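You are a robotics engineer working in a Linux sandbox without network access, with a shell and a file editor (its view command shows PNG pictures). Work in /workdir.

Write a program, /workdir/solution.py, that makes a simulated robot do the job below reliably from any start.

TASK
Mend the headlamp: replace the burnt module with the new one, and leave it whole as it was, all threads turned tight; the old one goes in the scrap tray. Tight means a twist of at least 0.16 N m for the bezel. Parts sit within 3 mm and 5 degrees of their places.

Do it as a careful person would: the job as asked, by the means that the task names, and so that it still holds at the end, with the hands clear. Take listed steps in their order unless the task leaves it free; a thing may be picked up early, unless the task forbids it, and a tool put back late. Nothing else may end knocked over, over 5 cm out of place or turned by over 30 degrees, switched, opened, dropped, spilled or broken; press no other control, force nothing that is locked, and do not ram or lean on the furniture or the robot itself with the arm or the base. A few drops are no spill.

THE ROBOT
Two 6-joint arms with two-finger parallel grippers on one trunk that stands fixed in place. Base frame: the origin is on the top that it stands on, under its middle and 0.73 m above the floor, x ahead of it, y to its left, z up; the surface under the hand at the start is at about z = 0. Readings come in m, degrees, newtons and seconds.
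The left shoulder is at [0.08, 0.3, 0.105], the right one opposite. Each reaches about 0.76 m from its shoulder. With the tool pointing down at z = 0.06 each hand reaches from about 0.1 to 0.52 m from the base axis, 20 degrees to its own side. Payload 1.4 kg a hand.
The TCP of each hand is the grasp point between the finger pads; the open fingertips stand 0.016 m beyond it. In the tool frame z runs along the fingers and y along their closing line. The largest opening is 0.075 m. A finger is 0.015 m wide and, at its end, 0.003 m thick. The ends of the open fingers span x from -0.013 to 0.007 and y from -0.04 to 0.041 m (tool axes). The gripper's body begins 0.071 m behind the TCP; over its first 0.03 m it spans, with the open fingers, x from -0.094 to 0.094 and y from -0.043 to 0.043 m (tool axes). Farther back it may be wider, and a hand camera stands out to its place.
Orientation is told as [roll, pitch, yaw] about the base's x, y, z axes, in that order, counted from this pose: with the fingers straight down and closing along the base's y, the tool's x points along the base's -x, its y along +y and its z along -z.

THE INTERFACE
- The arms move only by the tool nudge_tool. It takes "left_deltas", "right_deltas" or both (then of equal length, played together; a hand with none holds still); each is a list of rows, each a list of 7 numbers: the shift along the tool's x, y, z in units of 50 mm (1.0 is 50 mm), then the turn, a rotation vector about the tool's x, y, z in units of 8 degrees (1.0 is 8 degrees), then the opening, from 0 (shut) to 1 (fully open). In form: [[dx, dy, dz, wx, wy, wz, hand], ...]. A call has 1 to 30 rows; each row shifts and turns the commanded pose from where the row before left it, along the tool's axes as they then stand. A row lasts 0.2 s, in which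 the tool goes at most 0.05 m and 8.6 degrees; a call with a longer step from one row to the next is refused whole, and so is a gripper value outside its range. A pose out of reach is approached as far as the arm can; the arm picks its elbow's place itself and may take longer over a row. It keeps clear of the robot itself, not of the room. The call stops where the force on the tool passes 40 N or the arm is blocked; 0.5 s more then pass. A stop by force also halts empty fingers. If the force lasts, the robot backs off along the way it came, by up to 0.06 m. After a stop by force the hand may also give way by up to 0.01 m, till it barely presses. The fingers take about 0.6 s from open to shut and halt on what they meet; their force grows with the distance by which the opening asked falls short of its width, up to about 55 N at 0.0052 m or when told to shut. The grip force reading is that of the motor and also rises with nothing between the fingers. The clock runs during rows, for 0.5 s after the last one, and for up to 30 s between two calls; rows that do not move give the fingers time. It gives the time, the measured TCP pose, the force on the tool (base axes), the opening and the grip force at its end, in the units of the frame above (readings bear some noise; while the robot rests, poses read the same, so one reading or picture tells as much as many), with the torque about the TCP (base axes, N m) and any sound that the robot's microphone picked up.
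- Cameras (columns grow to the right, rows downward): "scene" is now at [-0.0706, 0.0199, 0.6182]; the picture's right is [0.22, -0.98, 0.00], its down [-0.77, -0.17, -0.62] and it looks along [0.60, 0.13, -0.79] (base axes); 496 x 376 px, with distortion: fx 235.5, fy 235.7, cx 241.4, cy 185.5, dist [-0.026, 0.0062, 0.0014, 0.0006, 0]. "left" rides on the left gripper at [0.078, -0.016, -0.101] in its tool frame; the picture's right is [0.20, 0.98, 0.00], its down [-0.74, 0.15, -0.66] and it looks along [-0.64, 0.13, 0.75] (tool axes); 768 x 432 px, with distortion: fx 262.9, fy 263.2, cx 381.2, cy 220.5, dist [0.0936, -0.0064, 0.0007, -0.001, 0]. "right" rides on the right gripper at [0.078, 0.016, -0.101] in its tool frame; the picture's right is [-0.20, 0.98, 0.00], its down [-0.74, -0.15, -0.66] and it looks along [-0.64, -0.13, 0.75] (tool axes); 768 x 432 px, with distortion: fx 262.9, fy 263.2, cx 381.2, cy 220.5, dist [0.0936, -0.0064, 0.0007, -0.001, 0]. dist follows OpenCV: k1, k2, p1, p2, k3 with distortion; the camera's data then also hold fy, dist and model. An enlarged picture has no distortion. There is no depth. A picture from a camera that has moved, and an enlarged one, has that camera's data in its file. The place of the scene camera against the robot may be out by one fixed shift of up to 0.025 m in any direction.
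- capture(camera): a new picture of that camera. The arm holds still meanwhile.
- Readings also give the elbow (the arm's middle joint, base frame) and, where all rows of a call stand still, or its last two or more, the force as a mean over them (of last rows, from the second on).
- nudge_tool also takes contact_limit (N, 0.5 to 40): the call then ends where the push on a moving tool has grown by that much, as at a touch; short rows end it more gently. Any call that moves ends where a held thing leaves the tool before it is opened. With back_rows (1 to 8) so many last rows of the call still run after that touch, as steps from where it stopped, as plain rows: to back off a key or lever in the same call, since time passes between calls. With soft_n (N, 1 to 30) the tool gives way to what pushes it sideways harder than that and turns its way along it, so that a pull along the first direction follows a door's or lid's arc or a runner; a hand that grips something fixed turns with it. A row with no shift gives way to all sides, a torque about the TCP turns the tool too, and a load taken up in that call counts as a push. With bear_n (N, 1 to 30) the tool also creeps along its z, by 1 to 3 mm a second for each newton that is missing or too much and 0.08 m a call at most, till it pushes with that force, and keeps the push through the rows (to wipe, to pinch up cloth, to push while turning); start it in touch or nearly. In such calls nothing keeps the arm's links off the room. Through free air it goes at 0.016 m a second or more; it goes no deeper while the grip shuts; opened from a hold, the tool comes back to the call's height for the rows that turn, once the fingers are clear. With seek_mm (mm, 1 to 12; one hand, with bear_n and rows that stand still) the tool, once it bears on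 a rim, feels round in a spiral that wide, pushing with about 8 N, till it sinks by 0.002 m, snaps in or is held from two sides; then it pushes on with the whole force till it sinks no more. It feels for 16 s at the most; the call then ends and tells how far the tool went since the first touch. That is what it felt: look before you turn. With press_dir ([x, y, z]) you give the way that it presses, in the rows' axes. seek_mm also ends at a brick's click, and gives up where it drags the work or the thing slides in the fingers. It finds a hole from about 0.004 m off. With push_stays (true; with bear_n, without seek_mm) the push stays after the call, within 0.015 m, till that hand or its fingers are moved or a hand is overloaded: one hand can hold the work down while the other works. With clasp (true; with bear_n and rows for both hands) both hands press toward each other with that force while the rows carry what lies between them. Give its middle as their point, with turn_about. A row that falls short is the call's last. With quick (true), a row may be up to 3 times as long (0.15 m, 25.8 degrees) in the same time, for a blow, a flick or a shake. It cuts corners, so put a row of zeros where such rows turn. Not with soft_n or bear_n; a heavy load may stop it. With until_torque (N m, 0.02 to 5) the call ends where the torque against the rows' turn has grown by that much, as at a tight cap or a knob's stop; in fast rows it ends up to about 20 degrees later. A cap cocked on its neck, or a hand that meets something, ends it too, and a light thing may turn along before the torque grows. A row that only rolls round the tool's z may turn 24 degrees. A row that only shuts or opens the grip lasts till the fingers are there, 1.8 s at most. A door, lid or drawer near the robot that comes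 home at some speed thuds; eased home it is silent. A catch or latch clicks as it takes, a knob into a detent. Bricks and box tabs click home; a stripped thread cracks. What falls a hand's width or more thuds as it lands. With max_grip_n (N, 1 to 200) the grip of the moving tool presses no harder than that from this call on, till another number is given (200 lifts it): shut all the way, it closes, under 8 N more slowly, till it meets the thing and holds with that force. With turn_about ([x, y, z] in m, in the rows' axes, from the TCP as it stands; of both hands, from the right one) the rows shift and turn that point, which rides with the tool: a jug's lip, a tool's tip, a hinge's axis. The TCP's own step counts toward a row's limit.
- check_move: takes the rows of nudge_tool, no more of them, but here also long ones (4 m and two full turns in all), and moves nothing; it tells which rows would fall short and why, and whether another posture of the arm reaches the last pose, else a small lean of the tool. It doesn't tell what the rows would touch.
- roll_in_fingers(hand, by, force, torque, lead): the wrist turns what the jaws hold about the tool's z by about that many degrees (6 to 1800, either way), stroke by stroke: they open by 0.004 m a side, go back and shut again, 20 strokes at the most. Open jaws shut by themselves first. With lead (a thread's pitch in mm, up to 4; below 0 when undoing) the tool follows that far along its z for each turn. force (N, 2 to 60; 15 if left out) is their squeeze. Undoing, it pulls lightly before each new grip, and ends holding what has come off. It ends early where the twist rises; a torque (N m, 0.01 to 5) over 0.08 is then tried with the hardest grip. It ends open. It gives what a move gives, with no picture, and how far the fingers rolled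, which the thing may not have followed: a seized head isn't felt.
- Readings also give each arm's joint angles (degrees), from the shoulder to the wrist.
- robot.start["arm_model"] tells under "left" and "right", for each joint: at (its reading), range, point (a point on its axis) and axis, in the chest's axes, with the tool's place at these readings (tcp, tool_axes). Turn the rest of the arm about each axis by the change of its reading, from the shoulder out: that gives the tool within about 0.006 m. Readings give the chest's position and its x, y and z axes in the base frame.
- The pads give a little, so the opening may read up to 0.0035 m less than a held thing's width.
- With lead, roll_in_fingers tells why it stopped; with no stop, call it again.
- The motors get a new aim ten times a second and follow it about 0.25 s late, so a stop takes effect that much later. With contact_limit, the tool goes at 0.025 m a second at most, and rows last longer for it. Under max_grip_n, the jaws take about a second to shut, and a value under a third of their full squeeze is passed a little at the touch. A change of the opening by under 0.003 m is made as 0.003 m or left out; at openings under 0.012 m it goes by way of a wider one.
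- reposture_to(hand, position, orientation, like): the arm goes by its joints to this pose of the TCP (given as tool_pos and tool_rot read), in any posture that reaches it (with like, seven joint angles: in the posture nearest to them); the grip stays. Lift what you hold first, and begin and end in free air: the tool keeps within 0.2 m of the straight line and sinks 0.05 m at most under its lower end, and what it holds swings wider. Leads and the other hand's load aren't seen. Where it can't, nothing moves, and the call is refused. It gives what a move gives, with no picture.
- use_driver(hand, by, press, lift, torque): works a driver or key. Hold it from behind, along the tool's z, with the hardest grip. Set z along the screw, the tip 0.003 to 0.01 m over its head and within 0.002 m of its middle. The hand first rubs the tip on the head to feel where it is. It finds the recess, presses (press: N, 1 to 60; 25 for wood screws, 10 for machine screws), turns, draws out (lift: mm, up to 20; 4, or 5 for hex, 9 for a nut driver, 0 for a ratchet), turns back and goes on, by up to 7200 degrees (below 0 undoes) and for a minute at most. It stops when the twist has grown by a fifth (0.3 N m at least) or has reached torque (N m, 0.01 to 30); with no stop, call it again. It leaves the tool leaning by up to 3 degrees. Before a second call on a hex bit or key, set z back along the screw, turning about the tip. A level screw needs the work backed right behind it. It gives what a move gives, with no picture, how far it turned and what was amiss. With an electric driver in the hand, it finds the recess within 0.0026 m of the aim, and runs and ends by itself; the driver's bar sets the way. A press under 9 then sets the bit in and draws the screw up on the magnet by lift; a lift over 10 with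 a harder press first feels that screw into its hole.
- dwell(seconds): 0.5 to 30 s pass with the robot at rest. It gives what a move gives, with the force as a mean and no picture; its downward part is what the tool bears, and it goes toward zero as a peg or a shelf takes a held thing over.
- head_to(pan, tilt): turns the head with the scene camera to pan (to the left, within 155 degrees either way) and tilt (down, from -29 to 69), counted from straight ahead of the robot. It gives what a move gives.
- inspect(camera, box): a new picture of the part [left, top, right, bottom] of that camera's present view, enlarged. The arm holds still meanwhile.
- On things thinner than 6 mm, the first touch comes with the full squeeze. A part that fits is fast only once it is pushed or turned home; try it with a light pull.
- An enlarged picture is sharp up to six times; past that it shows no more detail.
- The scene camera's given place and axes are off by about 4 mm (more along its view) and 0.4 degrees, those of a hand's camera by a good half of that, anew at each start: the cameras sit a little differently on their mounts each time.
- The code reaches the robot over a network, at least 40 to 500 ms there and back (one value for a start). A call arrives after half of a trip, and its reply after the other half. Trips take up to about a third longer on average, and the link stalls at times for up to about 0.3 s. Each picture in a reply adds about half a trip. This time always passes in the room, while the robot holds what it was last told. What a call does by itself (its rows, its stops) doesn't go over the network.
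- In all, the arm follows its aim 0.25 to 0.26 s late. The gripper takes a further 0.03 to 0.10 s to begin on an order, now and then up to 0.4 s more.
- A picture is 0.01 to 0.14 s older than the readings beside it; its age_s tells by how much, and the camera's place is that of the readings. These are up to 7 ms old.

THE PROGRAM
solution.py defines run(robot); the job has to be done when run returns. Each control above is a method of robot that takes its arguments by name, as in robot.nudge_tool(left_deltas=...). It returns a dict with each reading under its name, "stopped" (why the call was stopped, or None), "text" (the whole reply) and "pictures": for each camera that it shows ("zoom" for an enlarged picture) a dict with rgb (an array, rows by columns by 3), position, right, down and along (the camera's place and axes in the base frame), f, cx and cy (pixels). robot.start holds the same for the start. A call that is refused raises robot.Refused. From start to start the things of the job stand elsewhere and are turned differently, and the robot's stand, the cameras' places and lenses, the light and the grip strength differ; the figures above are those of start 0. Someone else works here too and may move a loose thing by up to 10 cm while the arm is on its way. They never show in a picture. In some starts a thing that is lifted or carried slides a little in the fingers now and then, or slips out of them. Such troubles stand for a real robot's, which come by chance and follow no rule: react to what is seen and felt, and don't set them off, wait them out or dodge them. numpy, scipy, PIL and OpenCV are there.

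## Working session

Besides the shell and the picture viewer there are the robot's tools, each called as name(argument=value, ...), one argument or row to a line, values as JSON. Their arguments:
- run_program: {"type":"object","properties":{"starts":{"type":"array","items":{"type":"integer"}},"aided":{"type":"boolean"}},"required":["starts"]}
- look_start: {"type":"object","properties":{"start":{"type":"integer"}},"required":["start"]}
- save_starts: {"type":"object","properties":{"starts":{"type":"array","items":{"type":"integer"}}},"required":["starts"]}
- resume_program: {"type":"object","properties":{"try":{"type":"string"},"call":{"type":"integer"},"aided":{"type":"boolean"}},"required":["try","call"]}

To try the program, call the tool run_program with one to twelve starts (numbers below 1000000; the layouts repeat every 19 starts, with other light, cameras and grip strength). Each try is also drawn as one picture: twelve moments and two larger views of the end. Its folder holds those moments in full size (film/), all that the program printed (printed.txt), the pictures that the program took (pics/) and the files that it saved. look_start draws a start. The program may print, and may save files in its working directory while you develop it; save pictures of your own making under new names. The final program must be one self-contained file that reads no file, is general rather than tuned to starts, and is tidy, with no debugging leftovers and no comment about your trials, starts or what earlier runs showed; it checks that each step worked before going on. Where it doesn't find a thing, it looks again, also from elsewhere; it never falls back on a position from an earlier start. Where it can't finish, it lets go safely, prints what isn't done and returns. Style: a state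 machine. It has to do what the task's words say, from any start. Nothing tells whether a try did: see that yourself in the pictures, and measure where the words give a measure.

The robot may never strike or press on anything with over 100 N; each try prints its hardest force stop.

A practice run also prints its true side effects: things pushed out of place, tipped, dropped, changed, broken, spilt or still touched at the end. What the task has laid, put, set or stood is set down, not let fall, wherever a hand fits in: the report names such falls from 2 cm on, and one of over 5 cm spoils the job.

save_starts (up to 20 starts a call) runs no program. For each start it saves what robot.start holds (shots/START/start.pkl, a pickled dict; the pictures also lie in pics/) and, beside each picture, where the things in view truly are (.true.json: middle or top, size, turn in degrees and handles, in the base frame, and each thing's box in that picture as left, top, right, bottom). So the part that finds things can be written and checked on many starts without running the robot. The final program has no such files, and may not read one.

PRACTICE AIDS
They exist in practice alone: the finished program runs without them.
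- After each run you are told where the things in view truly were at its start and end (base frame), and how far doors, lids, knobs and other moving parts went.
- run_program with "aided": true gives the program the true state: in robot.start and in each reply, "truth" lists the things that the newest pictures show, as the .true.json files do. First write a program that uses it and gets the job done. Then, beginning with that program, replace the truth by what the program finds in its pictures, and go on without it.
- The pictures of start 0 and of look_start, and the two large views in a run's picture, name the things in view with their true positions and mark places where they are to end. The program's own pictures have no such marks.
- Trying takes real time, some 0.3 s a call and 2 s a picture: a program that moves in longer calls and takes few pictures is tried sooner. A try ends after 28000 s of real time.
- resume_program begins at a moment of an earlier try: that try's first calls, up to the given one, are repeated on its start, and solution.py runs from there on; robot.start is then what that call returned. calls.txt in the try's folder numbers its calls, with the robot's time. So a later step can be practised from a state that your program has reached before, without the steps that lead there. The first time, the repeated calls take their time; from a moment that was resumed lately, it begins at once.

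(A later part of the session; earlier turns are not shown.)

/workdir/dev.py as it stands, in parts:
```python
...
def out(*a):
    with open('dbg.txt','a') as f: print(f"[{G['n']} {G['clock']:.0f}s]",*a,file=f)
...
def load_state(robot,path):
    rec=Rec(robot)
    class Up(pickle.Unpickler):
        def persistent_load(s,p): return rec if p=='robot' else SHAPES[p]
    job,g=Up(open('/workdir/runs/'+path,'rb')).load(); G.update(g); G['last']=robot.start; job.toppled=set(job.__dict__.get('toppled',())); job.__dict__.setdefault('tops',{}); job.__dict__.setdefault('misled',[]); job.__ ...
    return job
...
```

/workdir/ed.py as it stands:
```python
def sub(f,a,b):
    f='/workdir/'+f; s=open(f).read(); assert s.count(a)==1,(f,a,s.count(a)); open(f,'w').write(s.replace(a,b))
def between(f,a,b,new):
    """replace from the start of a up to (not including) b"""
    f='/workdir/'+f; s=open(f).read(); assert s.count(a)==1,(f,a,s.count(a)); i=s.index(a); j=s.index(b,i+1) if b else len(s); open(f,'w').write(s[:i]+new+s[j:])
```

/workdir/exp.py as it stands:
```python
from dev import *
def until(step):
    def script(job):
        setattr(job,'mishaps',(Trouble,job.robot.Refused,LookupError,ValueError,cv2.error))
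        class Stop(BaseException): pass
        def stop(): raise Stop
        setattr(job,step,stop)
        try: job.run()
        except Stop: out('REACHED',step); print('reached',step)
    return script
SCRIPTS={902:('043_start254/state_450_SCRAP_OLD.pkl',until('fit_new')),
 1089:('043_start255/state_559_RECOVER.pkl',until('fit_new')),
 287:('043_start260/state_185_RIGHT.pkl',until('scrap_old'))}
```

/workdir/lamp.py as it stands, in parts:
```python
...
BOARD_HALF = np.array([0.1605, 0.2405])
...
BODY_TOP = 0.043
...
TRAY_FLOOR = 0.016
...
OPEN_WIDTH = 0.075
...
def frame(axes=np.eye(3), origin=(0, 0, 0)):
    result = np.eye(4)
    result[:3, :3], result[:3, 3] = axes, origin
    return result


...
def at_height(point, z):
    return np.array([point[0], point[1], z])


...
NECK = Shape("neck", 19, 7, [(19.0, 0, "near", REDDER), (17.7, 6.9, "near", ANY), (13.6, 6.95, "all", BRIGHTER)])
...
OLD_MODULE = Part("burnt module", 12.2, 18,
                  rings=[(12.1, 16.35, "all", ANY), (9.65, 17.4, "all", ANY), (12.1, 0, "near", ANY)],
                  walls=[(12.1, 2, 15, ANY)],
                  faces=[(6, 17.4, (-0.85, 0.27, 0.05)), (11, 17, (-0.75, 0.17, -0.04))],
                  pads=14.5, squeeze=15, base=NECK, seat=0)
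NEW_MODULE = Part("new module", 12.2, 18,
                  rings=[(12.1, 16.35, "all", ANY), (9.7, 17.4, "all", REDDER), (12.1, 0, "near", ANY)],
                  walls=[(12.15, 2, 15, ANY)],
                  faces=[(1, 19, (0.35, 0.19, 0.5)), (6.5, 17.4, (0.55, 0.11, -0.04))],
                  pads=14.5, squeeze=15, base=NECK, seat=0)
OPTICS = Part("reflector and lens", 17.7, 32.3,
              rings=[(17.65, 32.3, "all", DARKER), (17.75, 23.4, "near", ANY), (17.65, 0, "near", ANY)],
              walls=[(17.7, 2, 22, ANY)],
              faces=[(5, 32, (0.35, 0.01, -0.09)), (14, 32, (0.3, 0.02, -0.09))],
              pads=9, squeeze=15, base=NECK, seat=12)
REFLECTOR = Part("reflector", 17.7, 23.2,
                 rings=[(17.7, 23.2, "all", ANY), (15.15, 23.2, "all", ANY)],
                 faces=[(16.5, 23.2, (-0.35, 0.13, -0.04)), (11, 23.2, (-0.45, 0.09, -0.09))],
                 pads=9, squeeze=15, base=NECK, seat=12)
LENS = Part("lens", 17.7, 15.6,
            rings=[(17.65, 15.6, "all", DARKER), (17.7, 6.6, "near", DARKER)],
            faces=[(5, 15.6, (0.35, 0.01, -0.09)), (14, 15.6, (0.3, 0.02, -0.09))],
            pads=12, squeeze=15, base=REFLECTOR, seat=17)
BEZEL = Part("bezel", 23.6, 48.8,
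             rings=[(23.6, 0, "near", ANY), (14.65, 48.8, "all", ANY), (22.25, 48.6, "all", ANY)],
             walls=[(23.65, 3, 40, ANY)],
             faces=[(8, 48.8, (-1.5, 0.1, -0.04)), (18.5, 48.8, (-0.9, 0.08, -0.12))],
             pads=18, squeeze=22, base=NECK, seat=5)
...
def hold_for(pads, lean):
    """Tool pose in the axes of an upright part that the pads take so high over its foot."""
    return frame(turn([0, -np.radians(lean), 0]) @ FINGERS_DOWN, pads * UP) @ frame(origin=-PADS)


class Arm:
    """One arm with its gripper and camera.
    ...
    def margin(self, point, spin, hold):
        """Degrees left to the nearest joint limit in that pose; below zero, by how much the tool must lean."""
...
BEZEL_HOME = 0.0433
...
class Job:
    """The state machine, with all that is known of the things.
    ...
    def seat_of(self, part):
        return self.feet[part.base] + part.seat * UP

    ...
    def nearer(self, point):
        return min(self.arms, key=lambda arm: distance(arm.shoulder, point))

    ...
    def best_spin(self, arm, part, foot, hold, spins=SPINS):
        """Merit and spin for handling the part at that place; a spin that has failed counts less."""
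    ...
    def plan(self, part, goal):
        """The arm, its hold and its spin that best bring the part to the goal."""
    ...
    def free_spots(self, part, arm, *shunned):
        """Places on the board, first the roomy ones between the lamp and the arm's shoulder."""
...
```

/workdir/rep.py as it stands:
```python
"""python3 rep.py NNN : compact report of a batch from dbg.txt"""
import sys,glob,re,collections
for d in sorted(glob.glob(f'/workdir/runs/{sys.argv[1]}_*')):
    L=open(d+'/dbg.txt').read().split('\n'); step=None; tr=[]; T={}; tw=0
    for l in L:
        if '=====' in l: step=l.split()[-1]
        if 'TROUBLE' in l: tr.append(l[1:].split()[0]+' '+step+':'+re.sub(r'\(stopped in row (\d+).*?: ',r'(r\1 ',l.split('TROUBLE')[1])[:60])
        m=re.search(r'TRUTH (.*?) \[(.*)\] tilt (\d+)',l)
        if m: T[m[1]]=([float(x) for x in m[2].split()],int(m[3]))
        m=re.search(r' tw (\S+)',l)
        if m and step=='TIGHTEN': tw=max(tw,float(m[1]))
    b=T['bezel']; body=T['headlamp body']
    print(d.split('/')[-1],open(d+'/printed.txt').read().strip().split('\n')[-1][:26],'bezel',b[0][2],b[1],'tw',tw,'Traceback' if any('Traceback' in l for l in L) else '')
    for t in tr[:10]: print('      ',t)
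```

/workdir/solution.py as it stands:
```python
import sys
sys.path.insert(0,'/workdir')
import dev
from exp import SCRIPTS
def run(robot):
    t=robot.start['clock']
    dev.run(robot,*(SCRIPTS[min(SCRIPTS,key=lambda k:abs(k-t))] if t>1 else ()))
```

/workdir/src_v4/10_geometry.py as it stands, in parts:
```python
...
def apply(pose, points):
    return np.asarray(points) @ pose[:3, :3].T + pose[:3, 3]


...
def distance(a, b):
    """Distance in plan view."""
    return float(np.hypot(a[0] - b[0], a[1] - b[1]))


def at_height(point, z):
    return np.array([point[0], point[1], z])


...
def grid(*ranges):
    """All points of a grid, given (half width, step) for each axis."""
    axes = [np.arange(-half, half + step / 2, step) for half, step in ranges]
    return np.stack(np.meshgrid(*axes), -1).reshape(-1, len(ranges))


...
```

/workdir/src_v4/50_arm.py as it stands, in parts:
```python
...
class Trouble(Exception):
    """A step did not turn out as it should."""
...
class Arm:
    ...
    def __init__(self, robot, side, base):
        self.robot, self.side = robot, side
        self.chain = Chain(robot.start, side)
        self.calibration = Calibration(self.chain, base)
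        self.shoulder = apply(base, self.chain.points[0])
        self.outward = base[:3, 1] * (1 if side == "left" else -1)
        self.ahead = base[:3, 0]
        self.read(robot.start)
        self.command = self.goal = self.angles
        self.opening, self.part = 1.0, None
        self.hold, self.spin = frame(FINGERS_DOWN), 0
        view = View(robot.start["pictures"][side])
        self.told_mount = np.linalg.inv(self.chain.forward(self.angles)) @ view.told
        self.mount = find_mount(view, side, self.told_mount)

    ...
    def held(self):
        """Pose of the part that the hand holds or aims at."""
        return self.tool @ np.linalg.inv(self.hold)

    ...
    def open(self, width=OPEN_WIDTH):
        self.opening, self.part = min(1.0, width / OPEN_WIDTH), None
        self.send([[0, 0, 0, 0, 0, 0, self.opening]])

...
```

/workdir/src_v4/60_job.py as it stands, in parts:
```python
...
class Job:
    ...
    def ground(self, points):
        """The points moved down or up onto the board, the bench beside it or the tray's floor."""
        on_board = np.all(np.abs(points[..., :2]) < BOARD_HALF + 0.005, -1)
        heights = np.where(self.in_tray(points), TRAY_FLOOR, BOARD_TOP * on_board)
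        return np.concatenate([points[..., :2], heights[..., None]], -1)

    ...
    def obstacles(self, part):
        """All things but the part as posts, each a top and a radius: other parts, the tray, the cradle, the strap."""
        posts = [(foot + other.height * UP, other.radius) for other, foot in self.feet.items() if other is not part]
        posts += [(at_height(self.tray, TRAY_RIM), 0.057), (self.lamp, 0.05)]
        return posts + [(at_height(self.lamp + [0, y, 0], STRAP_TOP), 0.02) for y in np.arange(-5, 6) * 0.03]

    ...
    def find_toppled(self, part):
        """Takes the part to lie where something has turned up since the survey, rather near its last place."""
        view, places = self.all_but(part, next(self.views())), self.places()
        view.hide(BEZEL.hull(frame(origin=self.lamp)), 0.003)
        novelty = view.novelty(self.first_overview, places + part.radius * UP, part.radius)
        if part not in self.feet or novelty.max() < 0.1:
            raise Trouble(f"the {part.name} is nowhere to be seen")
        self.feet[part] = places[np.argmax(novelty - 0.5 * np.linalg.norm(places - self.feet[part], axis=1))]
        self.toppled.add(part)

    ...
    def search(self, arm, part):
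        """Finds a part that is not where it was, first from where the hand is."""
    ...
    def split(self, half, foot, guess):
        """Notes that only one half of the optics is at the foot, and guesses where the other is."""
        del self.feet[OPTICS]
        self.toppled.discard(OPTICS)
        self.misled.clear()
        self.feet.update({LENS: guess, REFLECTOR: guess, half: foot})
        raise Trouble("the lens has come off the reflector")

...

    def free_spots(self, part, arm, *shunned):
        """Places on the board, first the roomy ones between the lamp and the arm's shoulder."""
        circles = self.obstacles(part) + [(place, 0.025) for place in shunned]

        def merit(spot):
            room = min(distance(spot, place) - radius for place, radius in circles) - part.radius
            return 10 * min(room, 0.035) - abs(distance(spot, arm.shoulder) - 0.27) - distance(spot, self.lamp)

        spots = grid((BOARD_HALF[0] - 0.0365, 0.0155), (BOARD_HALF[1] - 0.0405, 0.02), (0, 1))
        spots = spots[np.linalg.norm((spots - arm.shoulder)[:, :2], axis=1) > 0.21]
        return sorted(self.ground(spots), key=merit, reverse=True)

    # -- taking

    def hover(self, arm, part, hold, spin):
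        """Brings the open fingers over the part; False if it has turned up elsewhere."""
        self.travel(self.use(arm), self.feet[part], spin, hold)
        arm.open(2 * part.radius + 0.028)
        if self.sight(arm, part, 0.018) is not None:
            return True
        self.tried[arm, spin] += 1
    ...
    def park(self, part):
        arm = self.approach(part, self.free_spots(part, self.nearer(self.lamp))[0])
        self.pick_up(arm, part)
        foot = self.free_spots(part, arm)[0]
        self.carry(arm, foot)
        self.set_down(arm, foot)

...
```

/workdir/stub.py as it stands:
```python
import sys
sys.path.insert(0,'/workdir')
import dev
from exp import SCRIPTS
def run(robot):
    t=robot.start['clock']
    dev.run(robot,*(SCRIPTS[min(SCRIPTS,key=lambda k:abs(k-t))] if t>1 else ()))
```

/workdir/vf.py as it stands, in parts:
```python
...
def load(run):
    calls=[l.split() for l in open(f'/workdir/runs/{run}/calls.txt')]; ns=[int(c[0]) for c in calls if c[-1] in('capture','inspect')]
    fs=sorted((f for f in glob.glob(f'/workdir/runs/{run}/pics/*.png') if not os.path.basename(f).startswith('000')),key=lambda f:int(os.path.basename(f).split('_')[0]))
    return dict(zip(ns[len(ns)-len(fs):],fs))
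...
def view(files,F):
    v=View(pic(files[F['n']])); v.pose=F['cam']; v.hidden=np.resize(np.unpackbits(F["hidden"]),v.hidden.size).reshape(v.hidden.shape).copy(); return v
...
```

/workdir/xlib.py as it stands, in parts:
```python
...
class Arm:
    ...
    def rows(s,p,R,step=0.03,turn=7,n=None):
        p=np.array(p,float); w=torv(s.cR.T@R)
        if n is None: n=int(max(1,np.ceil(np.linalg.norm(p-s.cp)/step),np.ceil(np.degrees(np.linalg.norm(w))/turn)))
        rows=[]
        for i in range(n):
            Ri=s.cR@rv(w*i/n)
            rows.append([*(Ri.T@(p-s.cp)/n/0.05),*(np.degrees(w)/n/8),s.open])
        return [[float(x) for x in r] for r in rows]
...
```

run_program(
  starts=[4],
  aided=true,
)

```text
start 4: the program ran to its end; ended at 66 s after 390 calls; force stops 0; side effects: none; picture: runs/048_start4/film.png
truly, at the start (base frame, m): new module middle [0.329, -0.15, 0.023], turned 168.0 degrees; lens middle [0.22, 0.0, 0.08], turned -90.0 degrees; bezel middle [0.22, 0.0, 0.067], turned -90.0 degrees; scrap tray top [0.316, 0.021, 0.016], turned -118.0 degrees; scrap tray middle [0.316, 0.021, 0.022], turned -118.0 degrees; headlamp leaflet middle [0.533, 0.0, 0.133], turned -90.0 degrees; headlamp board middle [0.265, 0.0, 0.012], turned -90.0 degrees; headlamp body middle [0.219, 0.0, 0.031], turned -90.0 degrees
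truly, at the end (base frame, m): new module middle [0.329, -0.15, 0.023], turned 168.0 degrees; lens middle [0.22, 0.0, 0.08], turned -90.0 degrees; bezel middle [0.22, 0.0, 0.067], turned -90.0 degrees; scrap tray top [0.316, 0.021, 0.016], turned -118.0 degrees; scrap tray middle [0.316, 0.021, 0.022], turned -118.0 degrees; headlamp leaflet middle [0.533, 0.0, 0.133], turned -90.0 degrees; headlamp board middle [0.265, 0.0, 0.012], turned -90.0 degrees; headlamp body middle [0.219, 0.0, 0.031], turned -90.0 degrees
every row is in reach
```

```bash
cd /workdir && cp stub.py solution.py; python3 - <<'P'
import pickle,re,collections
R=pickle.load(open('runs/048_start4/map.pkl','rb'))
print(R[0,.11,.3][0][:500])
def code(t):
    if 'body' in t: return 'B'
    if 'other arm' in t: return 'O'
    if 'joint' in t and 'end' in t: return 'j'
    if 'short' in t: return '?'
    return '.'
ys=sorted({k[2] for k in R}); xs=sorted({k[1] for k in R})
print('y',ys)
for x in xs: print(x,'  '.join(''.join(code(R[s,x,y][0]) if R[s,x,y][1]>0 else code(R[s,x,y][0]).replace('.',',').replace('B','b') for y in ys) for s in (-100,-60,0,60,100)))
P
```

```text
left hand would fall short: row 6, 7 (row 6: the arm would meet the robot's body; short by 0.05 m and 6.0 degrees; no clear posture reaches the last pose from here)
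y [np.float64(-0.06), np.float64(-0.02), np.float64(0.02), np.float64(0.06), np.float64(0.1), np.float64(0.14), np.float64(0.18), np.float64(0.22), np.float64(0.26), np.float64(0.3), np.float64(0.34), np.float64(0.38), np.float64(0.42)]
0.11 ......BBBBBBB  .......BBBBBB  ......BBBBBBB  .BBB..BBBBBB.  BBBB..BBBBBBB
0.14 .......BBBBBB  .......BBBBB.  ......BBBBBBB  ..B....BBBBB.  ......BBBBBB.
0.17 ........BBB..  ........BBB..  .......BBBBB.  ........BBB..  ........BBB..
0.2 .............  .............  ........BBB..  .............  .............
0.23 .............  .............  .............  .............  .............
0.26 .............  .............  j............  .............  .............
```

```bash
cd /workdir && cat > t_lay.py <<'P'
import pickle,sys,numpy as np
from lamp import *
S=pickle.load(open('shots/4/start.pkl','rb')); R=type('R',(),dict(start=S,Refused=KeyError)); rng=np.random.default_rng(int(sys.argv[1]))
for L in [(x,y) for x in (.22,.27,.32,.37) for y in (-.15,-.1,0,.1,.15)][int(sys.argv[1])::2]:
    Bc=np.array([L[0]+.045,L[1],0]); base=frame(origin=-Bc); j=Job(R); j.arms=[Arm(R,s,base) for s in ('left','right')]
    lamp=np.array([-.045,0,BODY_TOP]); j.tray=np.array([.05,.185,TRAY_FLOOR])
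    j.feet={NECK:lamp,BEZEL:at_height(lamp,BEZEL_HOME)}; j.feet.update({p:j.seat_of(p) for p in (OLD_MODULE,OPTICS)})
    j.feet[NEW_MODULE]=at_height(lamp+[rng.uniform(.06,.15),rng.uniform(-.21,-.04),0],.012)
    o=[L]
    def P(part,goal):
        try: a,h,s=j.plan(part,goal)
        except Trouble: o.append('XXX'); j.feet[part]=goal; return
        m,s2=j.best_spin(a,part,goal,h); o.append(f"{a.side[0]}{np.degrees(np.arcsin(h[0,2])):.0f}/{s}>{s2}({min(m,j.best_spin(a,part,j.feet[part],h)[0]):.0f})"); j.feet[part]=goal; return a
    near=j.nearer(lamp)
    o.append('str %.0f'%min(near.margin(j.feet[BEZEL],s,hold_for(BEZEL.pads,0)) for s in (-100,-50,0,50,100)))
    for p in (BEZEL,OPTICS): g=j.free_spots(p,near)[0]; o.append(((g+Bc)[:2]*1000).round().astype(int)); P(p,g)
    P(OLD_MODULE,j.tray); o.append(((j.feet[NEW_MODULE]+Bc)[:2]*1000).round().astype(int))
    for p in (NEW_MODULE,OPTICS,BEZEL): P(p,j.seat_of(p))
    print(*o,flush=True)
P
(python3 t_lay.py 0 > /tmp/l0.txt & python3 t_lay.py 1 > /tmp/l1.txt; wait); sort /tmp/l0.txt /tmp/l1.txt
```

```text
(0.22, -0.1) str 22 [141 -20] r0/0>0(6) [ 312 -220] r0/0>0(6) l10/0>0(6) [ 326 -148] r0/0>0(6) r0/0>0(6) r0/0>0(6)
(0.22, -0.15) str 19 [ 312 -210] r0/0>0(6) [141 -50] r0/0>0(6) r10/0>0(6) [ 337 -314] r0/0>0(6) r0/0>0(6) r0/0>0(6)
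(0.22, 0) str 17 [141  80] l0/-30>0(6) [312  60] l0/0>0(6) l0/0>0(6) [ 284 -207] r0/0>0(6) l0/0>0(6) l0/0>-60(5)
(0.22, 0.1) str 22 [312 160] l0/0>0(6) [141  20] l0/0>0(6) l0/0>0(6) [293  51] l0/0>0(6) l0/0>0(6) l0/0>0(6)
(0.22, 0.15) str 19 [312 210] l0/0>0(6) [141  50] l0/0>0(6) l0/0>0(6) [353  95] l0/0>0(6) l0/0>0(6) l0/0>0(6)
(0.27, -0.1) str 21 [191 -20] r0/0>0(6) [ 346 -240] r0/0>0(6) l10/0>0(6) [ 385 -186] r0/0>0(6) r0/0>0(6) r0/0>0(6)
(0.27, -0.15) str 22 [191 -70] r0/0>0(6) [ 362 -210] r0/0>0(6) r10/0>0(6) [ 358 -288] r0/0>0(6) r0/0>0(6) r0/0>0(6)
(0.27, 0) str 14 [191  80] l0/-60>0(5) [362  60] l10/0>0(6) l0/0>0(6) [ 404 -140] r0/0>0(6) l0/0>60(5) l10/0>0(6)
(0.27, 0.1) str 21 [191  20] l0/0>0(6) [362 160] l0/0>0(6) l0/0>0(6) [379  49] l0/60>0(5) l0/0>0(6) l0/0>0(6)
(0.27, 0.15) str 22 [191  70] l0/0>0(6) [362 210] l0/0>0(6) l0/0>0(6) [379 -55] l18/0>0(6) l0/0>0(6) l0/0>0(6)
(0.32, -0.1) str 19 [ 241 -180] r0/0>0(6) [241 -20] r0/0>0(6) l18/0>0(6) [ 448 -219] r0/60>0(5) r0/0>0(6) r0/0>-30(6)
(0.32, -0.15) str 21 [241 -70] r0/0>0(6) [ 396 -230] r0/0>0(6) r18/0>0(6) [ 453 -360] r0/60>0(5) r0/0>0(6) r0/0>0(6)
(0.32, 0) str 9 [241  80] l10/0>0(6) [241 160] l10/0>0(6) l0/60>0(5) [ 457 -204] r10/0>0(6) l10/0>0(6) l10/0>0(6)
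(0.32, 0.1) str 19 [241 180] l0/0>0(6) [241  20] l0/0>0(6) l0/0>0(6) [410  24] l10/0>0(6) l0/0>0(6) l0/0>-30(6)
(0.32, 0.15) str 21 [241  70] l0/0>0(6) [412 210] l0/0>60(5) l0/0>0(6) [446 -30] l25/0>0(6) l0/0>0(6) l0/0>0(6)
(0.37, -0.1) str 14 [ 291 -180] r0/-60>0(5) [291 -20] r10/0>0(6) l25/0>0(6) [ 508 -218] r10/0>0(6) r0/0>60(5) r10/0>0(6)
(0.37, -0.15) str 17 [ 291 -230] r0/-30>0(6) [291 -70] r0/0>0(6) r25/0>0(6) [ 457 -283] r0/60>0(5) r0/0>0(6) r0/0>-60(5)
(0.37, 0) str -0 [291  80] l18/0>0(6) [291 160] l10/0>0(6) l10/0>0(6) [ 442 -141] r10/0>0(6) l10/0>0(6) r18/0>0(6)
(0.37, 0.1) str 14 [291 180] l0/-60>0(5) [291  20] l10/0>0(6) l0/0>60(5) [457 -38] l25/0>0(6) l0/0>60(5) l10/0>0(6)
(0.37, 0.15) str 17 [291 230] l0/-30>0(6) [291  70] l0/0>0(6) l0/0>60(5) [448 -15] l25/0>0(6) l0/0>0(6) l0/0>-60(5)
```

```bash
cd /workdir && grep -n "distance(\|\[:, :2\], axis=1\|\[\.\.\., :2\], axis" src/*.py | cut -c1-170
```

```text
src/10_geometry.py:42:def distance(a, b):
src/60_job.py:66:        return part.base in self.feet and distance(point, self.feet[part.base]) < 0.012
src/60_job.py:72:        return np.linalg.norm((points - self.tray)[..., :2], axis=-1) < TRAY_SIDES.mean() / 2
src/60_job.py:84:            places = places[np.linalg.norm((places - middle)[:, :2], axis=1) > radius]
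src/60_job.py:132:                    matches.append((support - 0.5 * distance(foot, self.feet.get(part, foot)), foot))
src/60_job.py:259:        return min(self.arms, key=lambda arm: distance(arm.shoulder, point))
src/60_job.py:274:        if distance(arm.tool[:3, 3], point) > 0.03:
src/60_job.py:294:        depths = [np.minimum(radius - np.linalg.norm((points - top)[:, :2], axis=1), top[2] - points[:, 2])
src/60_job.py:295:                  for top, radius in self.obstacles(part) if distance(top, pose[:3, 3]) > radius]
src/60_job.py:300:        on_lamp = distance(foot, self.lamp) < 0.012
src/60_job.py:318:                way = 3 * distance(arm.shoulder, goal) + distance(arm.tool[:3, 3], self.lamp)
src/60_job.py:332:            merit += swing / 12 - lean / 60 - 3 * distance(arm.shoulder, foot)
src/60_job.py:341:            room = min(distance(spot, place) - radius for place, radius in circles) - part.radius
src/60_job.py:342:            return 10 * min(room, 0.035) - abs(distance(spot, arm.shoulder) - 0.27) - distance(spot, self.lamp)
src/60_job.py:345:        spots = spots[np.linalg.norm((spots - arm.shoulder)[:, :2], axis=1) > 0.21]
src/60_job.py:429:            if distance(arm.held[:3, 3], self.tray) < 0.008:
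src/60_job.py:481:            if distance(arm.held[:3, 3], self.seat_of(part)) < slack and tilt_of(arm.held) < 1.2:
src/60_job.py:519:        arm = min(self.arms, key=lambda arm: distance(arm.shoulder, self.lamp)
src/60_job.py:520:                  + 0.02 * distance(arm.tool[:3, 3], self.lamp))
src/60_job.py:562:        for arm in sorted(self.arms, key=lambda arm: -distance(arm.shoulder, lamp)):
```

```bash
cd /workdir && cat > /tmp/e3.py <<'P'
from ed import *
A='src/50_arm.py'; J='src/60_job.py'; Gm='src/10_geometry.py'
between(Gm,'def distance(a, b):','def at_height','''def distance(points, other):
    """Distance in plan view."""
    return np.linalg.norm((points - other)[..., :2], axis=-1)


''')
sub(J,"np.linalg.norm((points - self.tray)[..., :2], axis=-1)","distance(points, self.tray)")
sub(J,"np.linalg.norm((places - middle)[:, :2], axis=1)","distance(places, middle)")
sub(J,"np.linalg.norm((points - top)[:, :2], axis=1)","distance(points, top)")
sub(J,"np.linalg.norm(places - self.feet[part], axis=1)","distance(places, self.feet[part])")
between(J,"    def free_spots(self","    # -- taking",'''    def free_spots(self, part, arm, *shunned):
        """Places on the board clear of the robot's body, first the roomy ones between the lamp and the shoulder."""
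        spots = self.ground(grid((BOARD_HALF[0] - 0.0365, 0.0155), (BOARD_HALF[1] - 0.0405, 0.02), (0, 1)))
        spots = spots[(distance(spots, arm.shoulder) > 0.21) & (distance(spots, arm.trunk) > 0.16)]
        circles = self.obstacles(part) + [(place, 0.025) for place in shunned]
        room = np.min([distance(spots, place) - radius for place, radius in circles], 0) - part.radius
        merit = 10 * np.minimum(room, 0.035) - abs(distance(spots, arm.shoulder) - 0.27) - distance(spots, self.lamp)
        return spots[np.argsort(-merit)]

''')
sub(A,"        self.shoulder = apply(base, self.chain.points[0])\n","        self.trunk, self.shoulder = base[:3, 3], apply(base, self.chain.points[0])\n")
sub('dev.py',"; job.mishaps=","; [setattr(a,'trunk',a.calibration.base[:3,3]) for a in job.arms]; job.mishaps=")
P
PYTHONPATH=. python3 /tmp/e3.py && python3 build.py && awk 'length>120' lamp.py; sed -i 's/(.22,.27,.32,.37)/(.22,.32)/; s/(-.15,-.1,0,.1,.15)/(-.1,-.05,0,.05,.1)/' t_lay.py; (python3 t_lay.py 0 > /tmp/l0.txt & python3 t_lay.py 1 > /tmp/l1.txt; wait); sort /tmp/l0.txt /tmp/l1.txt
```

```text
(0.22, -0.05) str 21 [ 312 -170] r0/0>0(6) [327 -30] r10/0>0(6) l0/0>0(6) [326 -98] r0/0>0(6) r0/0>0(6) r0/0>0(6)
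(0.22, -0.1) str 22 [ 312 -160] r0/0>0(6) [327 -80] r0/0>0(6) l10/0>0(6) [ 337 -264] r0/0>0(6) r0/0>0(6) r0/0>0(6)
(0.22, 0) str 17 [141  80] l0/-30>0(6) [312  60] l0/0>0(6) l0/0>0(6) [ 284 -207] r0/0>0(6) l0/0>0(6) l0/0>-60(5)
(0.22, 0.05) str 21 [312 110] l0/0>0(6) [358  50] l10/0>0(6) l0/0>0(6) [293   1] l0/0>0(6) l0/0>0(6) l0/0>0(6)
(0.22, 0.1) str 22 [312 160] l0/0>0(6) [296  20] l0/0>60(5) l0/0>0(6) [353  45] l0/30>0(6) l0/0>0(6) l0/0>0(6)
(0.32, -0.05) str 15 [ 241 -130] r0/-60>0(5) [241  30] l10/0>0(6) l10/0>0(6) [ 435 -136] r10/0>0(6) r0/0>30(6) r10/0>0(6)
(0.32, -0.1) str 19 [ 241 -180] r0/0>0(6) [241 -20] r0/0>0(6) l18/0>0(6) [ 408 -238] r0/0>0(6) r0/0>0(6) r0/0>-30(6)
(0.32, 0) str 9 [241  80] l10/0>0(6) [241 160] l10/0>0(6) l0/60>0(5) [ 454 -140] r10/0>0(6) l10/0>0(6) l10/0>0(6)
(0.32, 0.05) str 15 [241 130] l0/-60>0(5) [241 -30] r10/0>0(6) l0/0>0(6) [429  -1] l18/0>0(6) l0/0>-30(6) l10/0>0(6)
(0.32, 0.1) str 19 [241 180] l0/0>0(6) [241  20] l0/0>0(6) l0/0>0(6) [ 429 -105] r18/0>0(6) l0/0>0(6) l0/0>-30(6)
```

```bash
cd /workdir && rm -rf src_v4 && cp -r src src_v4 && cp stub.py solution.py
```

```text
(no output)
```

run_program(
  starts=[285,286,287,288,289,290,291,292,293,294,295,296],
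  aided=true,
)

```text
start 285: the program ran to its end; ended at 608 s after 391 calls; force stops 0; side effects: none; picture: runs/049_start285/film.png
truly, at the start (base frame, m): new module middle [0.402, -0.144, 0.023], turned 163.0 degrees; lens middle [0.32, -0.1, 0.08], turned -90.0 degrees; bezel middle [0.32, -0.1, 0.067], turned -90.0 degrees; scrap tray top [0.415, 0.085, 0.016], turned -90.0 degrees; headlamp board middle [0.365, -0.1, 0.012], turned -90.0 degrees; headlamp body middle [0.319, -0.1, 0.031], turned -90.0 degrees; scrap tray middle [0.415, 0.085, 0.022], turned -90.0 degrees; headlamp leaflet middle [0.633, -0.1, 0.133], turned -90.0 degrees
truly, at the end (base frame, m): new module middle [0.32, -0.1, 0.054], turned 174.0 degrees; lens middle [0.319, -0.1, 0.08], turned -88.0 degrees; bezel middle [0.32, -0.1, 0.067], turned 27.0 degrees; burnt module middle [0.415, 0.084, 0.027], turned -63.0 degrees; scrap tray top [0.415, 0.085, 0.016], turned -90.0 degrees; headlamp body middle [0.319, -0.1, 0.031], turned -91.0 degrees; headlamp board middle [0.365, -0.1, 0.012], turned -90.0 degrees; scrap tray middle [0.415, 0.085, 0.022], turned -90.0 degrees; headlamp leaflet middle [0.633, -0.1, 0.133], turned -90.0 degrees
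The headlamp is mended and the burnt module is in the scrap tray.

start 286: the program ran to its end; ended at 543 s after 404 calls; force stops 0; side effects: none; picture: runs/049_start286/film.png
truly, at the start (base frame, m): new module middle [0.392, -0.086, 0.023], turned -175.0 degrees; lens middle [0.27, -0.05, 0.08], turned -90.0 degrees; bezel middle [0.27, -0.05, 0.067], turned -90.0 degrees; scrap tray top [0.365, 0.135, 0.016], turned -90.0 degrees; scrap tray middle [0.365, 0.135, 0.022], turned -90.0 degrees; headlamp board middle [0.315, -0.05, 0.012], turned -90.0 degrees; headlamp body middle [0.269, -0.05, 0.031], turned -90.0 degrees; headlamp leaflet middle [0.583, -0.05, 0.133], turned -90.0 degrees
truly, at the end (base frame, m): new module middle [0.269, -0.05, 0.054], turned -98.0 degrees; reflector middle [0.269, -0.05, 0.067], turned -89.0 degrees; lens middle [0.27, -0.05, 0.08], turned -89.0 degrees; bezel middle [0.27, -0.05, 0.067], turned 27.0 degrees; burnt module middle [0.365, 0.135, 0.027], turned -58.0 degrees; scrap tray top [0.365, 0.135, 0.016], turned -90.0 degrees; scrap tray middle [0.365, 0.135, 0.022], turned -90.0 degrees; headlamp body middle [0.269, -0.05, 0.031], turned -91.0 degrees; headlamp board middle [0.315, -0.05, 0.012], turned -90.0 degrees; headlamp leaflet middle [0.583, -0.05, 0.133], turned -90.0 degrees
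The headlamp is mended and the burnt module is in the scrap tray.

start 287: the program ran to its end; ended at 584 s after 403 calls; force stops 0; side effects: none; picture: runs/049_start287/film.png
truly, at the start (base frame, m): new module middle [0.424, -0.172, 0.023], turned -56.0 degrees; lens middle [0.32, 0.0, 0.08], turned -90.0 degrees; bezel middle [0.32, 0.0, 0.067], turned -90.0 degrees; scrap tray top [0.415, 0.185, 0.016], turned -90.0 degrees; scrap tray middle [0.415, 0.185, 0.022], turned -90.0 degrees; headlamp board middle [0.365, 0.0, 0.012], turned -90.0 degrees; headlamp body middle [0.319, 0.0, 0.031], turned -90.0 degrees; headlamp leaflet middle [0.633, 0.0, 0.133], turned -90.0 degrees
truly, at the end (base frame, m): reflector middle [0.319, 0.0, 0.067], turned -90.0 degrees; lens middle [0.319, 0.0, 0.08], turned -91.0 degrees; bezel middle [0.32, 0.0, 0.067], turned 30.0 degrees; burnt module middle [0.416, 0.183, 0.027], turned -56.0 degrees; scrap tray top [0.415, 0.185, 0.016], turned -90.0 degrees; scrap tray middle [0.415, 0.185, 0.022], turned -90.0 degrees; headlamp body middle [0.319, 0.0, 0.031], turned -91.0 degrees; headlamp board middle [0.365, 0.0, 0.012], turned -90.0 degrees
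The headlamp is mended and the burnt module is in the scrap tray.

start 288: the program ran to its end; ended at 523 s after 398 calls; force stops 0; side effects: none; picture: runs/049_start288/film.png
truly, at the start (base frame, m): new module middle [0.386, -0.207, 0.023], turned 118.0 degrees; lens middle [0.27, -0.05, 0.08], turned -90.0 degrees; bezel middle [0.27, -0.05, 0.067], turned -90.0 degrees; scrap tray top [0.374, -0.081, 0.016], turned -142.0 degrees; scrap tray middle [0.374, -0.081, 0.022], turned -142.0 degrees; headlamp board middle [0.315, -0.05, 0.012], turned -90.0 degrees; headlamp body middle [0.269, -0.05, 0.031], turned -90.0 degrees; headlamp leaflet middle [0.583, -0.05, 0.133], turned -90.0 degrees
truly, at the end (base frame, m): new module middle [0.269, -0.05, 0.054], turned 151.0 degrees; lens middle [0.269, -0.05, 0.08], turned -92.0 degrees; bezel middle [0.27, -0.05, 0.067], turned 24.0 degrees; burnt module middle [0.374, -0.079, 0.027], turned -45.0 degrees; scrap tray top [0.374, -0.081, 0.016], turned -142.0 degrees; scrap tray middle [0.374, -0.081, 0.022], turned -142.0 degrees; headlamp body middle [0.269, -0.05, 0.031], turned -91.0 degrees; headlamp board middle [0.315, -0.05, 0.012], turned -90.0 degrees; headlamp leaflet middle [0.583, -0.05, 0.133], turned -90.0 degrees
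The headlamp is mended and the burnt module is in the scrap tray.

start 289: the program ran to its end; ended at 607 s after 422 calls; force stops 0; side effects: none; picture: runs/049_start289/film.png
truly, at the start (base frame, m): new module middle [0.329, -0.15, 0.023], turned 168.0 degrees; lens middle [0.22, 0.0, 0.08], turned -90.0 degrees; bezel middle [0.22, 0.0, 0.067], turned -90.0 degrees; scrap tray top [0.316, 0.021, 0.016], turned -118.0 degrees; scrap tray middle [0.316, 0.021, 0.022], turned -118.0 degrees; headlamp leaflet middle [0.533, 0.0, 0.133], turned -90.0 degrees; headlamp board middle [0.265, 0.0, 0.012], turned -90.0 degrees; headlamp body middle [0.219, 0.0, 0.031], turned -90.0 degrees
truly, at the end (base frame, m): new module middle [0.219, 0.0, 0.054], turned -157.0 degrees; lens middle [0.219, 0.0, 0.08], turned -91.0 degrees; bezel middle [0.22, 0.0, 0.067], turned 53.0 degrees; burnt module middle [0.318, 0.021, 0.027], turned -160.0 degrees; scrap tray top [0.316, 0.021, 0.016], turned -118.0 degrees; scrap tray middle [0.316, 0.021, 0.022], turned -118.0 degrees; headlamp body middle [0.219, 0.0, 0.031], turned -91.0 degrees; headlamp board middle [0.265, 0.0, 0.012], turned -90.0 degrees
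The headlamp is mended and the burnt module is in the scrap tray.

start 290: the program ran to its end; ended at 704 s after 432 calls; force stops 0; side effects: none; picture: runs/049_start290/film.png
truly, at the start (base frame, m): new module middle [0.471, -0.144, 0.023], turned 138.0 degrees; lens middle [0.32, -0.05, 0.08], turned -90.0 degrees; bezel middle [0.32, -0.05, 0.067], turned -90.0 degrees; scrap tray top [0.415, 0.135, 0.016], turned -90.0 degrees; scrap tray middle [0.415, 0.135, 0.022], turned -90.0 degrees; headlamp board middle [0.365, -0.05, 0.012], turned -90.0 degrees; headlamp body middle [0.319, -0.05, 0.031], turned -90.0 degrees; headlamp leaflet middle [0.633, -0.05, 0.133], turned -90.0 degrees
truly, at the end (base frame, m): new module middle [0.319, -0.05, 0.054], turned 159.0 degrees; lens middle [0.319, -0.05, 0.08], turned -91.0 degrees; bezel middle [0.32, -0.05, 0.067], turned 28.0 degrees; burnt module middle [0.416, 0.135, 0.027], turned -60.0 degrees; scrap tray top [0.415, 0.135, 0.016], turned -90.0 degrees; scrap tray middle [0.415, 0.135, 0.022], turned -90.0 degrees; headlamp body middle [0.319, -0.05, 0.031], turned -91.0 degrees; headlamp board middle [0.365, -0.05, 0.012], turned -90.0 degrees
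The headlamp is mended and the burnt module is in the scrap tray.

start 291: the program ran to its end; ended at 605 s after 419 calls; force stops 0; side effects: none; picture: runs/049_start291/film.png
truly, at the start (base frame, m): new module middle [0.434, -0.12, 0.023], turned -35.0 degrees; lens middle [0.32, -0.05, 0.08], turned -90.0 degrees; bezel middle [0.32, -0.05, 0.067], turned -90.0 degrees; scrap tray top [0.415, 0.135, 0.016], turned -90.0 degrees; scrap tray middle [0.415, 0.135, 0.022], turned -90.0 degrees; headlamp board middle [0.365, -0.05, 0.012], turned -90.0 degrees; headlamp body middle [0.319, -0.05, 0.031], turned -90.0 degrees; headlamp leaflet middle [0.633, -0.05, 0.133], turned -90.0 degrees
truly, at the end (base frame, m): new module middle [0.319, -0.05, 0.054], turned -18.0 degrees; lens middle [0.319, -0.05, 0.08], turned -60.0 degrees; bezel middle [0.32, -0.05, 0.067], turned 28.0 degrees; burnt module middle [0.417, 0.135, 0.027], turned -59.0 degrees; scrap tray top [0.415, 0.135, 0.016], turned -90.0 degrees; scrap tray middle [0.415, 0.135, 0.022], turned -90.0 degrees; headlamp body middle [0.319, -0.05, 0.031], turned -91.0 degrees; headlamp board middle [0.365, -0.05, 0.012], turned -90.0 degrees
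The headlamp is mended and the burnt module is in the scrap tray.

start 292: the program ran to its end; ended at 572 s after 406 calls; force stops 0; side effects: none; picture: runs/049_start292/film.png
truly, at the start (base frame, m): new module middle [0.428, -0.112, 0.023], turned 96.0 degrees; lens middle [0.32, 0.0, 0.08], turned -90.0 degrees; bezel middle [0.32, 0.0, 0.067], turned -90.0 degrees; scrap tray top [0.415, 0.185, 0.016], turned -90.0 degrees; scrap tray middle [0.415, 0.185, 0.022], turned -90.0 degrees; headlamp board middle [0.365, 0.0, 0.012], turned -90.0 degrees; headlamp body middle [0.319, 0.0, 0.031], turned -90.0 degrees; headlamp leaflet middle [0.633, 0.0, 0.133], turned -90.0 degrees
truly, at the end (base frame, m): new module middle [0.319, 0.0, 0.054], turned 117.0 degrees; lens middle [0.319, 0.0, 0.08], turned -79.0 degrees; bezel middle [0.32, 0.0, 0.067], turned 28.0 degrees; burnt module middle [0.417, 0.185, 0.027], turned -56.0 degrees; scrap tray top [0.415, 0.185, 0.016], turned -90.0 degrees; scrap tray middle [0.415, 0.185, 0.022], turned -90.0 degrees; headlamp body middle [0.319, 0.0, 0.031], turned -91.0 degrees; headlamp board middle [0.365, 0.0, 0.012], turned -90.0 degrees
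The headlamp is mended and the burnt module is in the scrap tray.

start 293: the program ran to its end; ended at 551 s after 417 calls; force stops 0; side effects: none; picture: runs/049_start293/film.png
truly, at the start (base frame, m): new module middle [0.386, -0.207, 0.023], turned 70.0 degrees; lens middle [0.32, 0.0, 0.08], turned -90.0 degrees; bezel middle [0.32, 0.0, 0.067], turned -90.0 degrees; scrap tray top [0.441, -0.015, 0.016], turned -73.0 degrees; scrap tray middle [0.441, -0.015, 0.022], turned -73.0 degrees; headlamp board middle [0.365, 0.0, 0.012], turned -90.0 degrees; headlamp body middle [0.319, 0.0, 0.031], turned -90.0 degrees; headlamp leaflet middle [0.633, 0.0, 0.133], turned -90.0 degrees
truly, at the end (base frame, m): lens middle [0.319, 0.001, 0.08], turned -82.0 degrees; bezel middle [0.32, 0.0, 0.067], turned 29.0 degrees; burnt module middle [0.444, -0.015, 0.027], turned -101.0 degrees; scrap tray top [0.441, -0.015, 0.016], turned -73.0 degrees; headlamp body middle [0.319, 0.0, 0.031], turned -91.0 degrees; scrap tray middle [0.441, -0.015, 0.022], turned -73.0 degrees; headlamp board middle [0.365, 0.0, 0.012], turned -90.0 degrees
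The headlamp is mended and the burnt module is in the scrap tray.

start 294: the program ran to its end; ended at 728 s after 413 calls; force stops 0; side effects: none; picture: runs/049_start294/film.png
truly, at the start (base frame, m): new module middle [0.363, -0.085, 0.023], turned -82.0 degrees; lens middle [0.27, -0.1, 0.08], turned -90.0 degrees; bezel middle [0.27, -0.1, 0.067], turned -90.0 degrees; scrap tray top [0.365, 0.085, 0.016], turned -90.0 degrees; scrap tray middle [0.365, 0.085, 0.022], turned -90.0 degrees; headlamp board middle [0.315, -0.1, 0.012], turned -90.0 degrees; headlamp body middle [0.269, -0.1, 0.031], turned -90.0 degrees; headlamp leaflet middle [0.583, -0.1, 0.133], turned -90.0 degrees
truly, at the end (base frame, m): new module middle [0.269, -0.1, 0.054], turned -75.0 degrees; reflector middle [0.269, -0.1, 0.067], turned -91.0 degrees; lens middle [0.269, -0.1, 0.08], turned -90.0 degrees; bezel middle [0.27, -0.1, 0.067], turned 29.0 degrees; burnt module middle [0.365, 0.084, 0.027], turned -62.0 degrees; scrap tray top [0.365, 0.085, 0.016], turned -90.0 degrees; headlamp body middle [0.269, -0.1, 0.031], turned -91.0 degrees; headlamp board middle [0.315, -0.1, 0.012], turned -90.0 degrees; scrap tray middle [0.365, 0.085, 0.022], turned -90.0 degrees; headlamp leaflet middle [0.583, -0.1, 0.133], turned -90.0 degrees
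The headlamp is mended and the burnt module is in the scrap tray.

start 295: the program ran to its end; ended at 603 s after 399 calls; force stops 0; side effects: none; picture: runs/049_start295/film.png
truly, at the start (base frame, m): new module middle [0.42, -0.013, 0.023], turned 131.0 degrees; lens middle [0.32, 0.05, 0.08], turned -90.0 degrees; bezel middle [0.32, 0.05, 0.067], turned -90.0 degrees; scrap tray top [0.415, 0.235, 0.016], turned -90.0 degrees; scrap tray middle [0.415, 0.235, 0.022], turned -90.0 degrees; headlamp board middle [0.365, 0.05, 0.012], turned -90.0 degrees; headlamp body middle [0.319, 0.05, 0.031], turned -90.0 degrees; headlamp leaflet middle [0.633, 0.05, 0.133], turned -90.0 degrees
truly, at the end (base frame, m): lens middle [0.318, 0.051, 0.08], turned -90.0 degrees; bezel middle [0.32, 0.05, 0.067], turned 26.0 degrees; burnt module middle [0.416, 0.235, 0.027], turned -55.0 degrees; scrap tray top [0.415, 0.235, 0.016], turned -90.0 degrees; scrap tray middle [0.415, 0.235, 0.022], turned -90.0 degrees; headlamp body middle [0.319, 0.05, 0.031], turned -91.0 degrees; headlamp board middle [0.365, 0.05, 0.012], turned -90.0 degrees
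The headlamp is mended and the burnt module is in the scrap tray.

start 296: the program ran to its end; ended at 565 s after 395 calls; force stops 0; side effects: none; picture: runs/049_start296/film.png
truly, at the start (base frame, m): new module middle [0.455, -0.046, 0.023], turned 101.0 degrees; lens middle [0.32, 0.0, 0.08], turned -90.0 degrees; bezel middle [0.32, 0.0, 0.067], turned -90.0 degrees; scrap tray top [0.415, 0.185, 0.016], turned -90.0 degrees; scrap tray middle [0.415, 0.185, 0.022], turned -90.0 degrees; headlamp board middle [0.365, 0.0, 0.012], turned -90.0 degrees; headlamp body middle [0.319, 0.0, 0.031], turned -90.0 degrees; headlamp leaflet middle [0.633, 0.0, 0.133], turned -90.0 degrees
truly, at the end (base frame, m): lens middle [0.319, 0.0, 0.08], turned -91.0 degrees; bezel middle [0.32, 0.0, 0.067], turned 25.0 degrees; burnt module middle [0.418, 0.185, 0.027], turned -58.0 degrees; scrap tray top [0.415, 0.185, 0.016], turned -90.0 degrees; scrap tray middle [0.415, 0.185, 0.022], turned -90.0 degrees; headlamp body middle [0.319, 0.0, 0.031], turned -91.0 degrees; headlamp board middle [0.365, 0.0, 0.012], turned -90.0 degrees
The headlamp is mended and the burnt module is in the scrap tray.
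```

```bash
cd /workdir; python3 rep.py 049
```

```text
049_start285 The headlamp is mended and bezel 43.0 0 tw 0.36 
049_start286 The headlamp is mended and bezel 43.0 0 tw 0.36 
049_start287 The headlamp is mended and bezel 43.0 0 tw 0.36 
049_start288 The headlamp is mended and bezel 43.0 0 tw 0.37 
049_start289 The headlamp is mended and bezel 43.0 0 tw 0.45 
049_start290 The headlamp is mended and bezel 43.0 0 tw 0.54 
049_start291 The headlamp is mended and bezel 43.0 0 tw 0.37 
049_start292 The headlamp is mended and bezel 43.0 0 tw 0.5 
049_start293 The headlamp is mended and bezel 43.0 0 tw 0.47 
049_start294 The headlamp is mended and bezel 43.0 0 tw 0.35 
049_start295 The headlamp is mended and bezel 43.0 0 tw 0.39 
049_start296 The headlamp is mended and bezel 43.0 0 tw 0.57 
```

```bash
cd /workdir && grep -h "NOTE" runs/04[1679]_*/dbg.txt | sed 's/^\[[0-9]* [0-9]*s\] *//' | cut -c1-140 | sort | uniq -c | sort -rn | head; python3 - <<'P'
import glob,re,numpy as np,collections
O=collections.defaultdict(list)
for d in sorted(glob.glob('runs/04[679]_*')):
    T={}
    for l in open(d+'/dbg.txt'):
        m=re.search(r'TRUTH (.*?) \[(.*)\] tilt (\d+)',l)
        if m: T[m[1]]=(np.array([float(x) for x in m[2].split()]),int(m[3]))
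    for k in ('lens','reflector','new module'): O[k].append((*(T[k][0]-T['bezel'][0]),T[k][1]))
for k,v in O.items():
    v=np.array(v); print(k,'mean',v.mean(0).round(2),'r',collections.Counter(np.hypot(v[:,0],v[:,1]).round(1).tolist()),'z',set(v[:,2]),'tilt',collections.Counter(v[:,3].tolist()))
P
```

```text
      1 NOTE stopped in row 8 (left hand): the held thing left the tool; the commanded pose is now the measured one ['stopped in row 8 (left hand): 
      1 NOTE stopped in row 4 (left hand): the held thing left the tool; the commanded pose is now the measured one ['stopped in row 4 (left hand): 
lens mean [-1.    0.06 29.    0.  ] r Counter({1.0: 23, 1.4: 5, 0.0: 3, 2.2: 3, 2.0: 2}) z {np.float64(29.0)} tilt Counter({0.0: 36})
reflector mean [-0.69 -0.33 12.    0.  ] r Counter({1.0: 17, 1.4: 12, 0.0: 4, 2.0: 3}) z {np.float64(12.0)} tilt Counter({0.0: 36})
new module mean [-0.83  0.06  0.    0.  ] r Counter({1.0: 30, 0.0: 5, 1.4: 1}) z {np.float64(0.0)} tilt Counter({0.0: 36})
```

```bash
cd /workdir && cat > inj3.py <<'P'
"""dev only: lets parts go at a random moment of a carry; the state machine has to recover"""
import dev,lamp,numpy as np
from dev import *
RNG=np.random.default_rng(); ARMED={}; TODO={}
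_send=Arm.send
def send(s,rows,**k):
    if ARMED.get('now') and s.part and len(rows)>2:
        ARMED['now']=False; i=int(RNG.integers(0,len(rows))); op=(s.width+.005)/OPEN_WIDTH
        for r in rows[i:]: r[6]=op
        out('#### DROP',s.part.name,'row',i,'of',len(rows))
        _send(s,rows[:i+2],**k); _send(s,[[0]*6+[op]]*2+[[0]*7]*5); s.command=s.goal=s.angles; raise Trouble('dropped')
    return _send(s,rows,**k)
Arm.send=send
_move=Arm.move
def move(s,point,*a,**k):
    if s.part in TODO and distance(point,s.held[:3,3])>.04:
        TODO[s.part]-=1
        if TODO[s.part]<0: del TODO[s.part]; ARMED['now']=True
    return _move(s,point,*a,**k)
Arm.move=move
_park=Job.park_optics
def park_optics(job):
    if REFLECTOR in TODO:
        del job.feet[OPTICS]; job.feet[REFLECTOR]=job.seat_of(REFLECTOR); job.feet[LENS]=job.seat_of(LENS)
        job.park(LENS); job.park(REFLECTOR)
    else: _park(job)
Job.park_optics=park_optics
def run(robot):
    TODO.update({BEZEL:int(RNG.integers(0,2))} if RNG.random()<.5 else {REFLECTOR:0})
    TODO[OLD_MODULE if RNG.random()<.5 else NEW_MODULE]=0
    dev.run(robot)
P
printf "import sys\nsys.path.insert(0,'/workdir')\nfrom inj3 import run\n" > solution.py
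```

```text
(no output)
```

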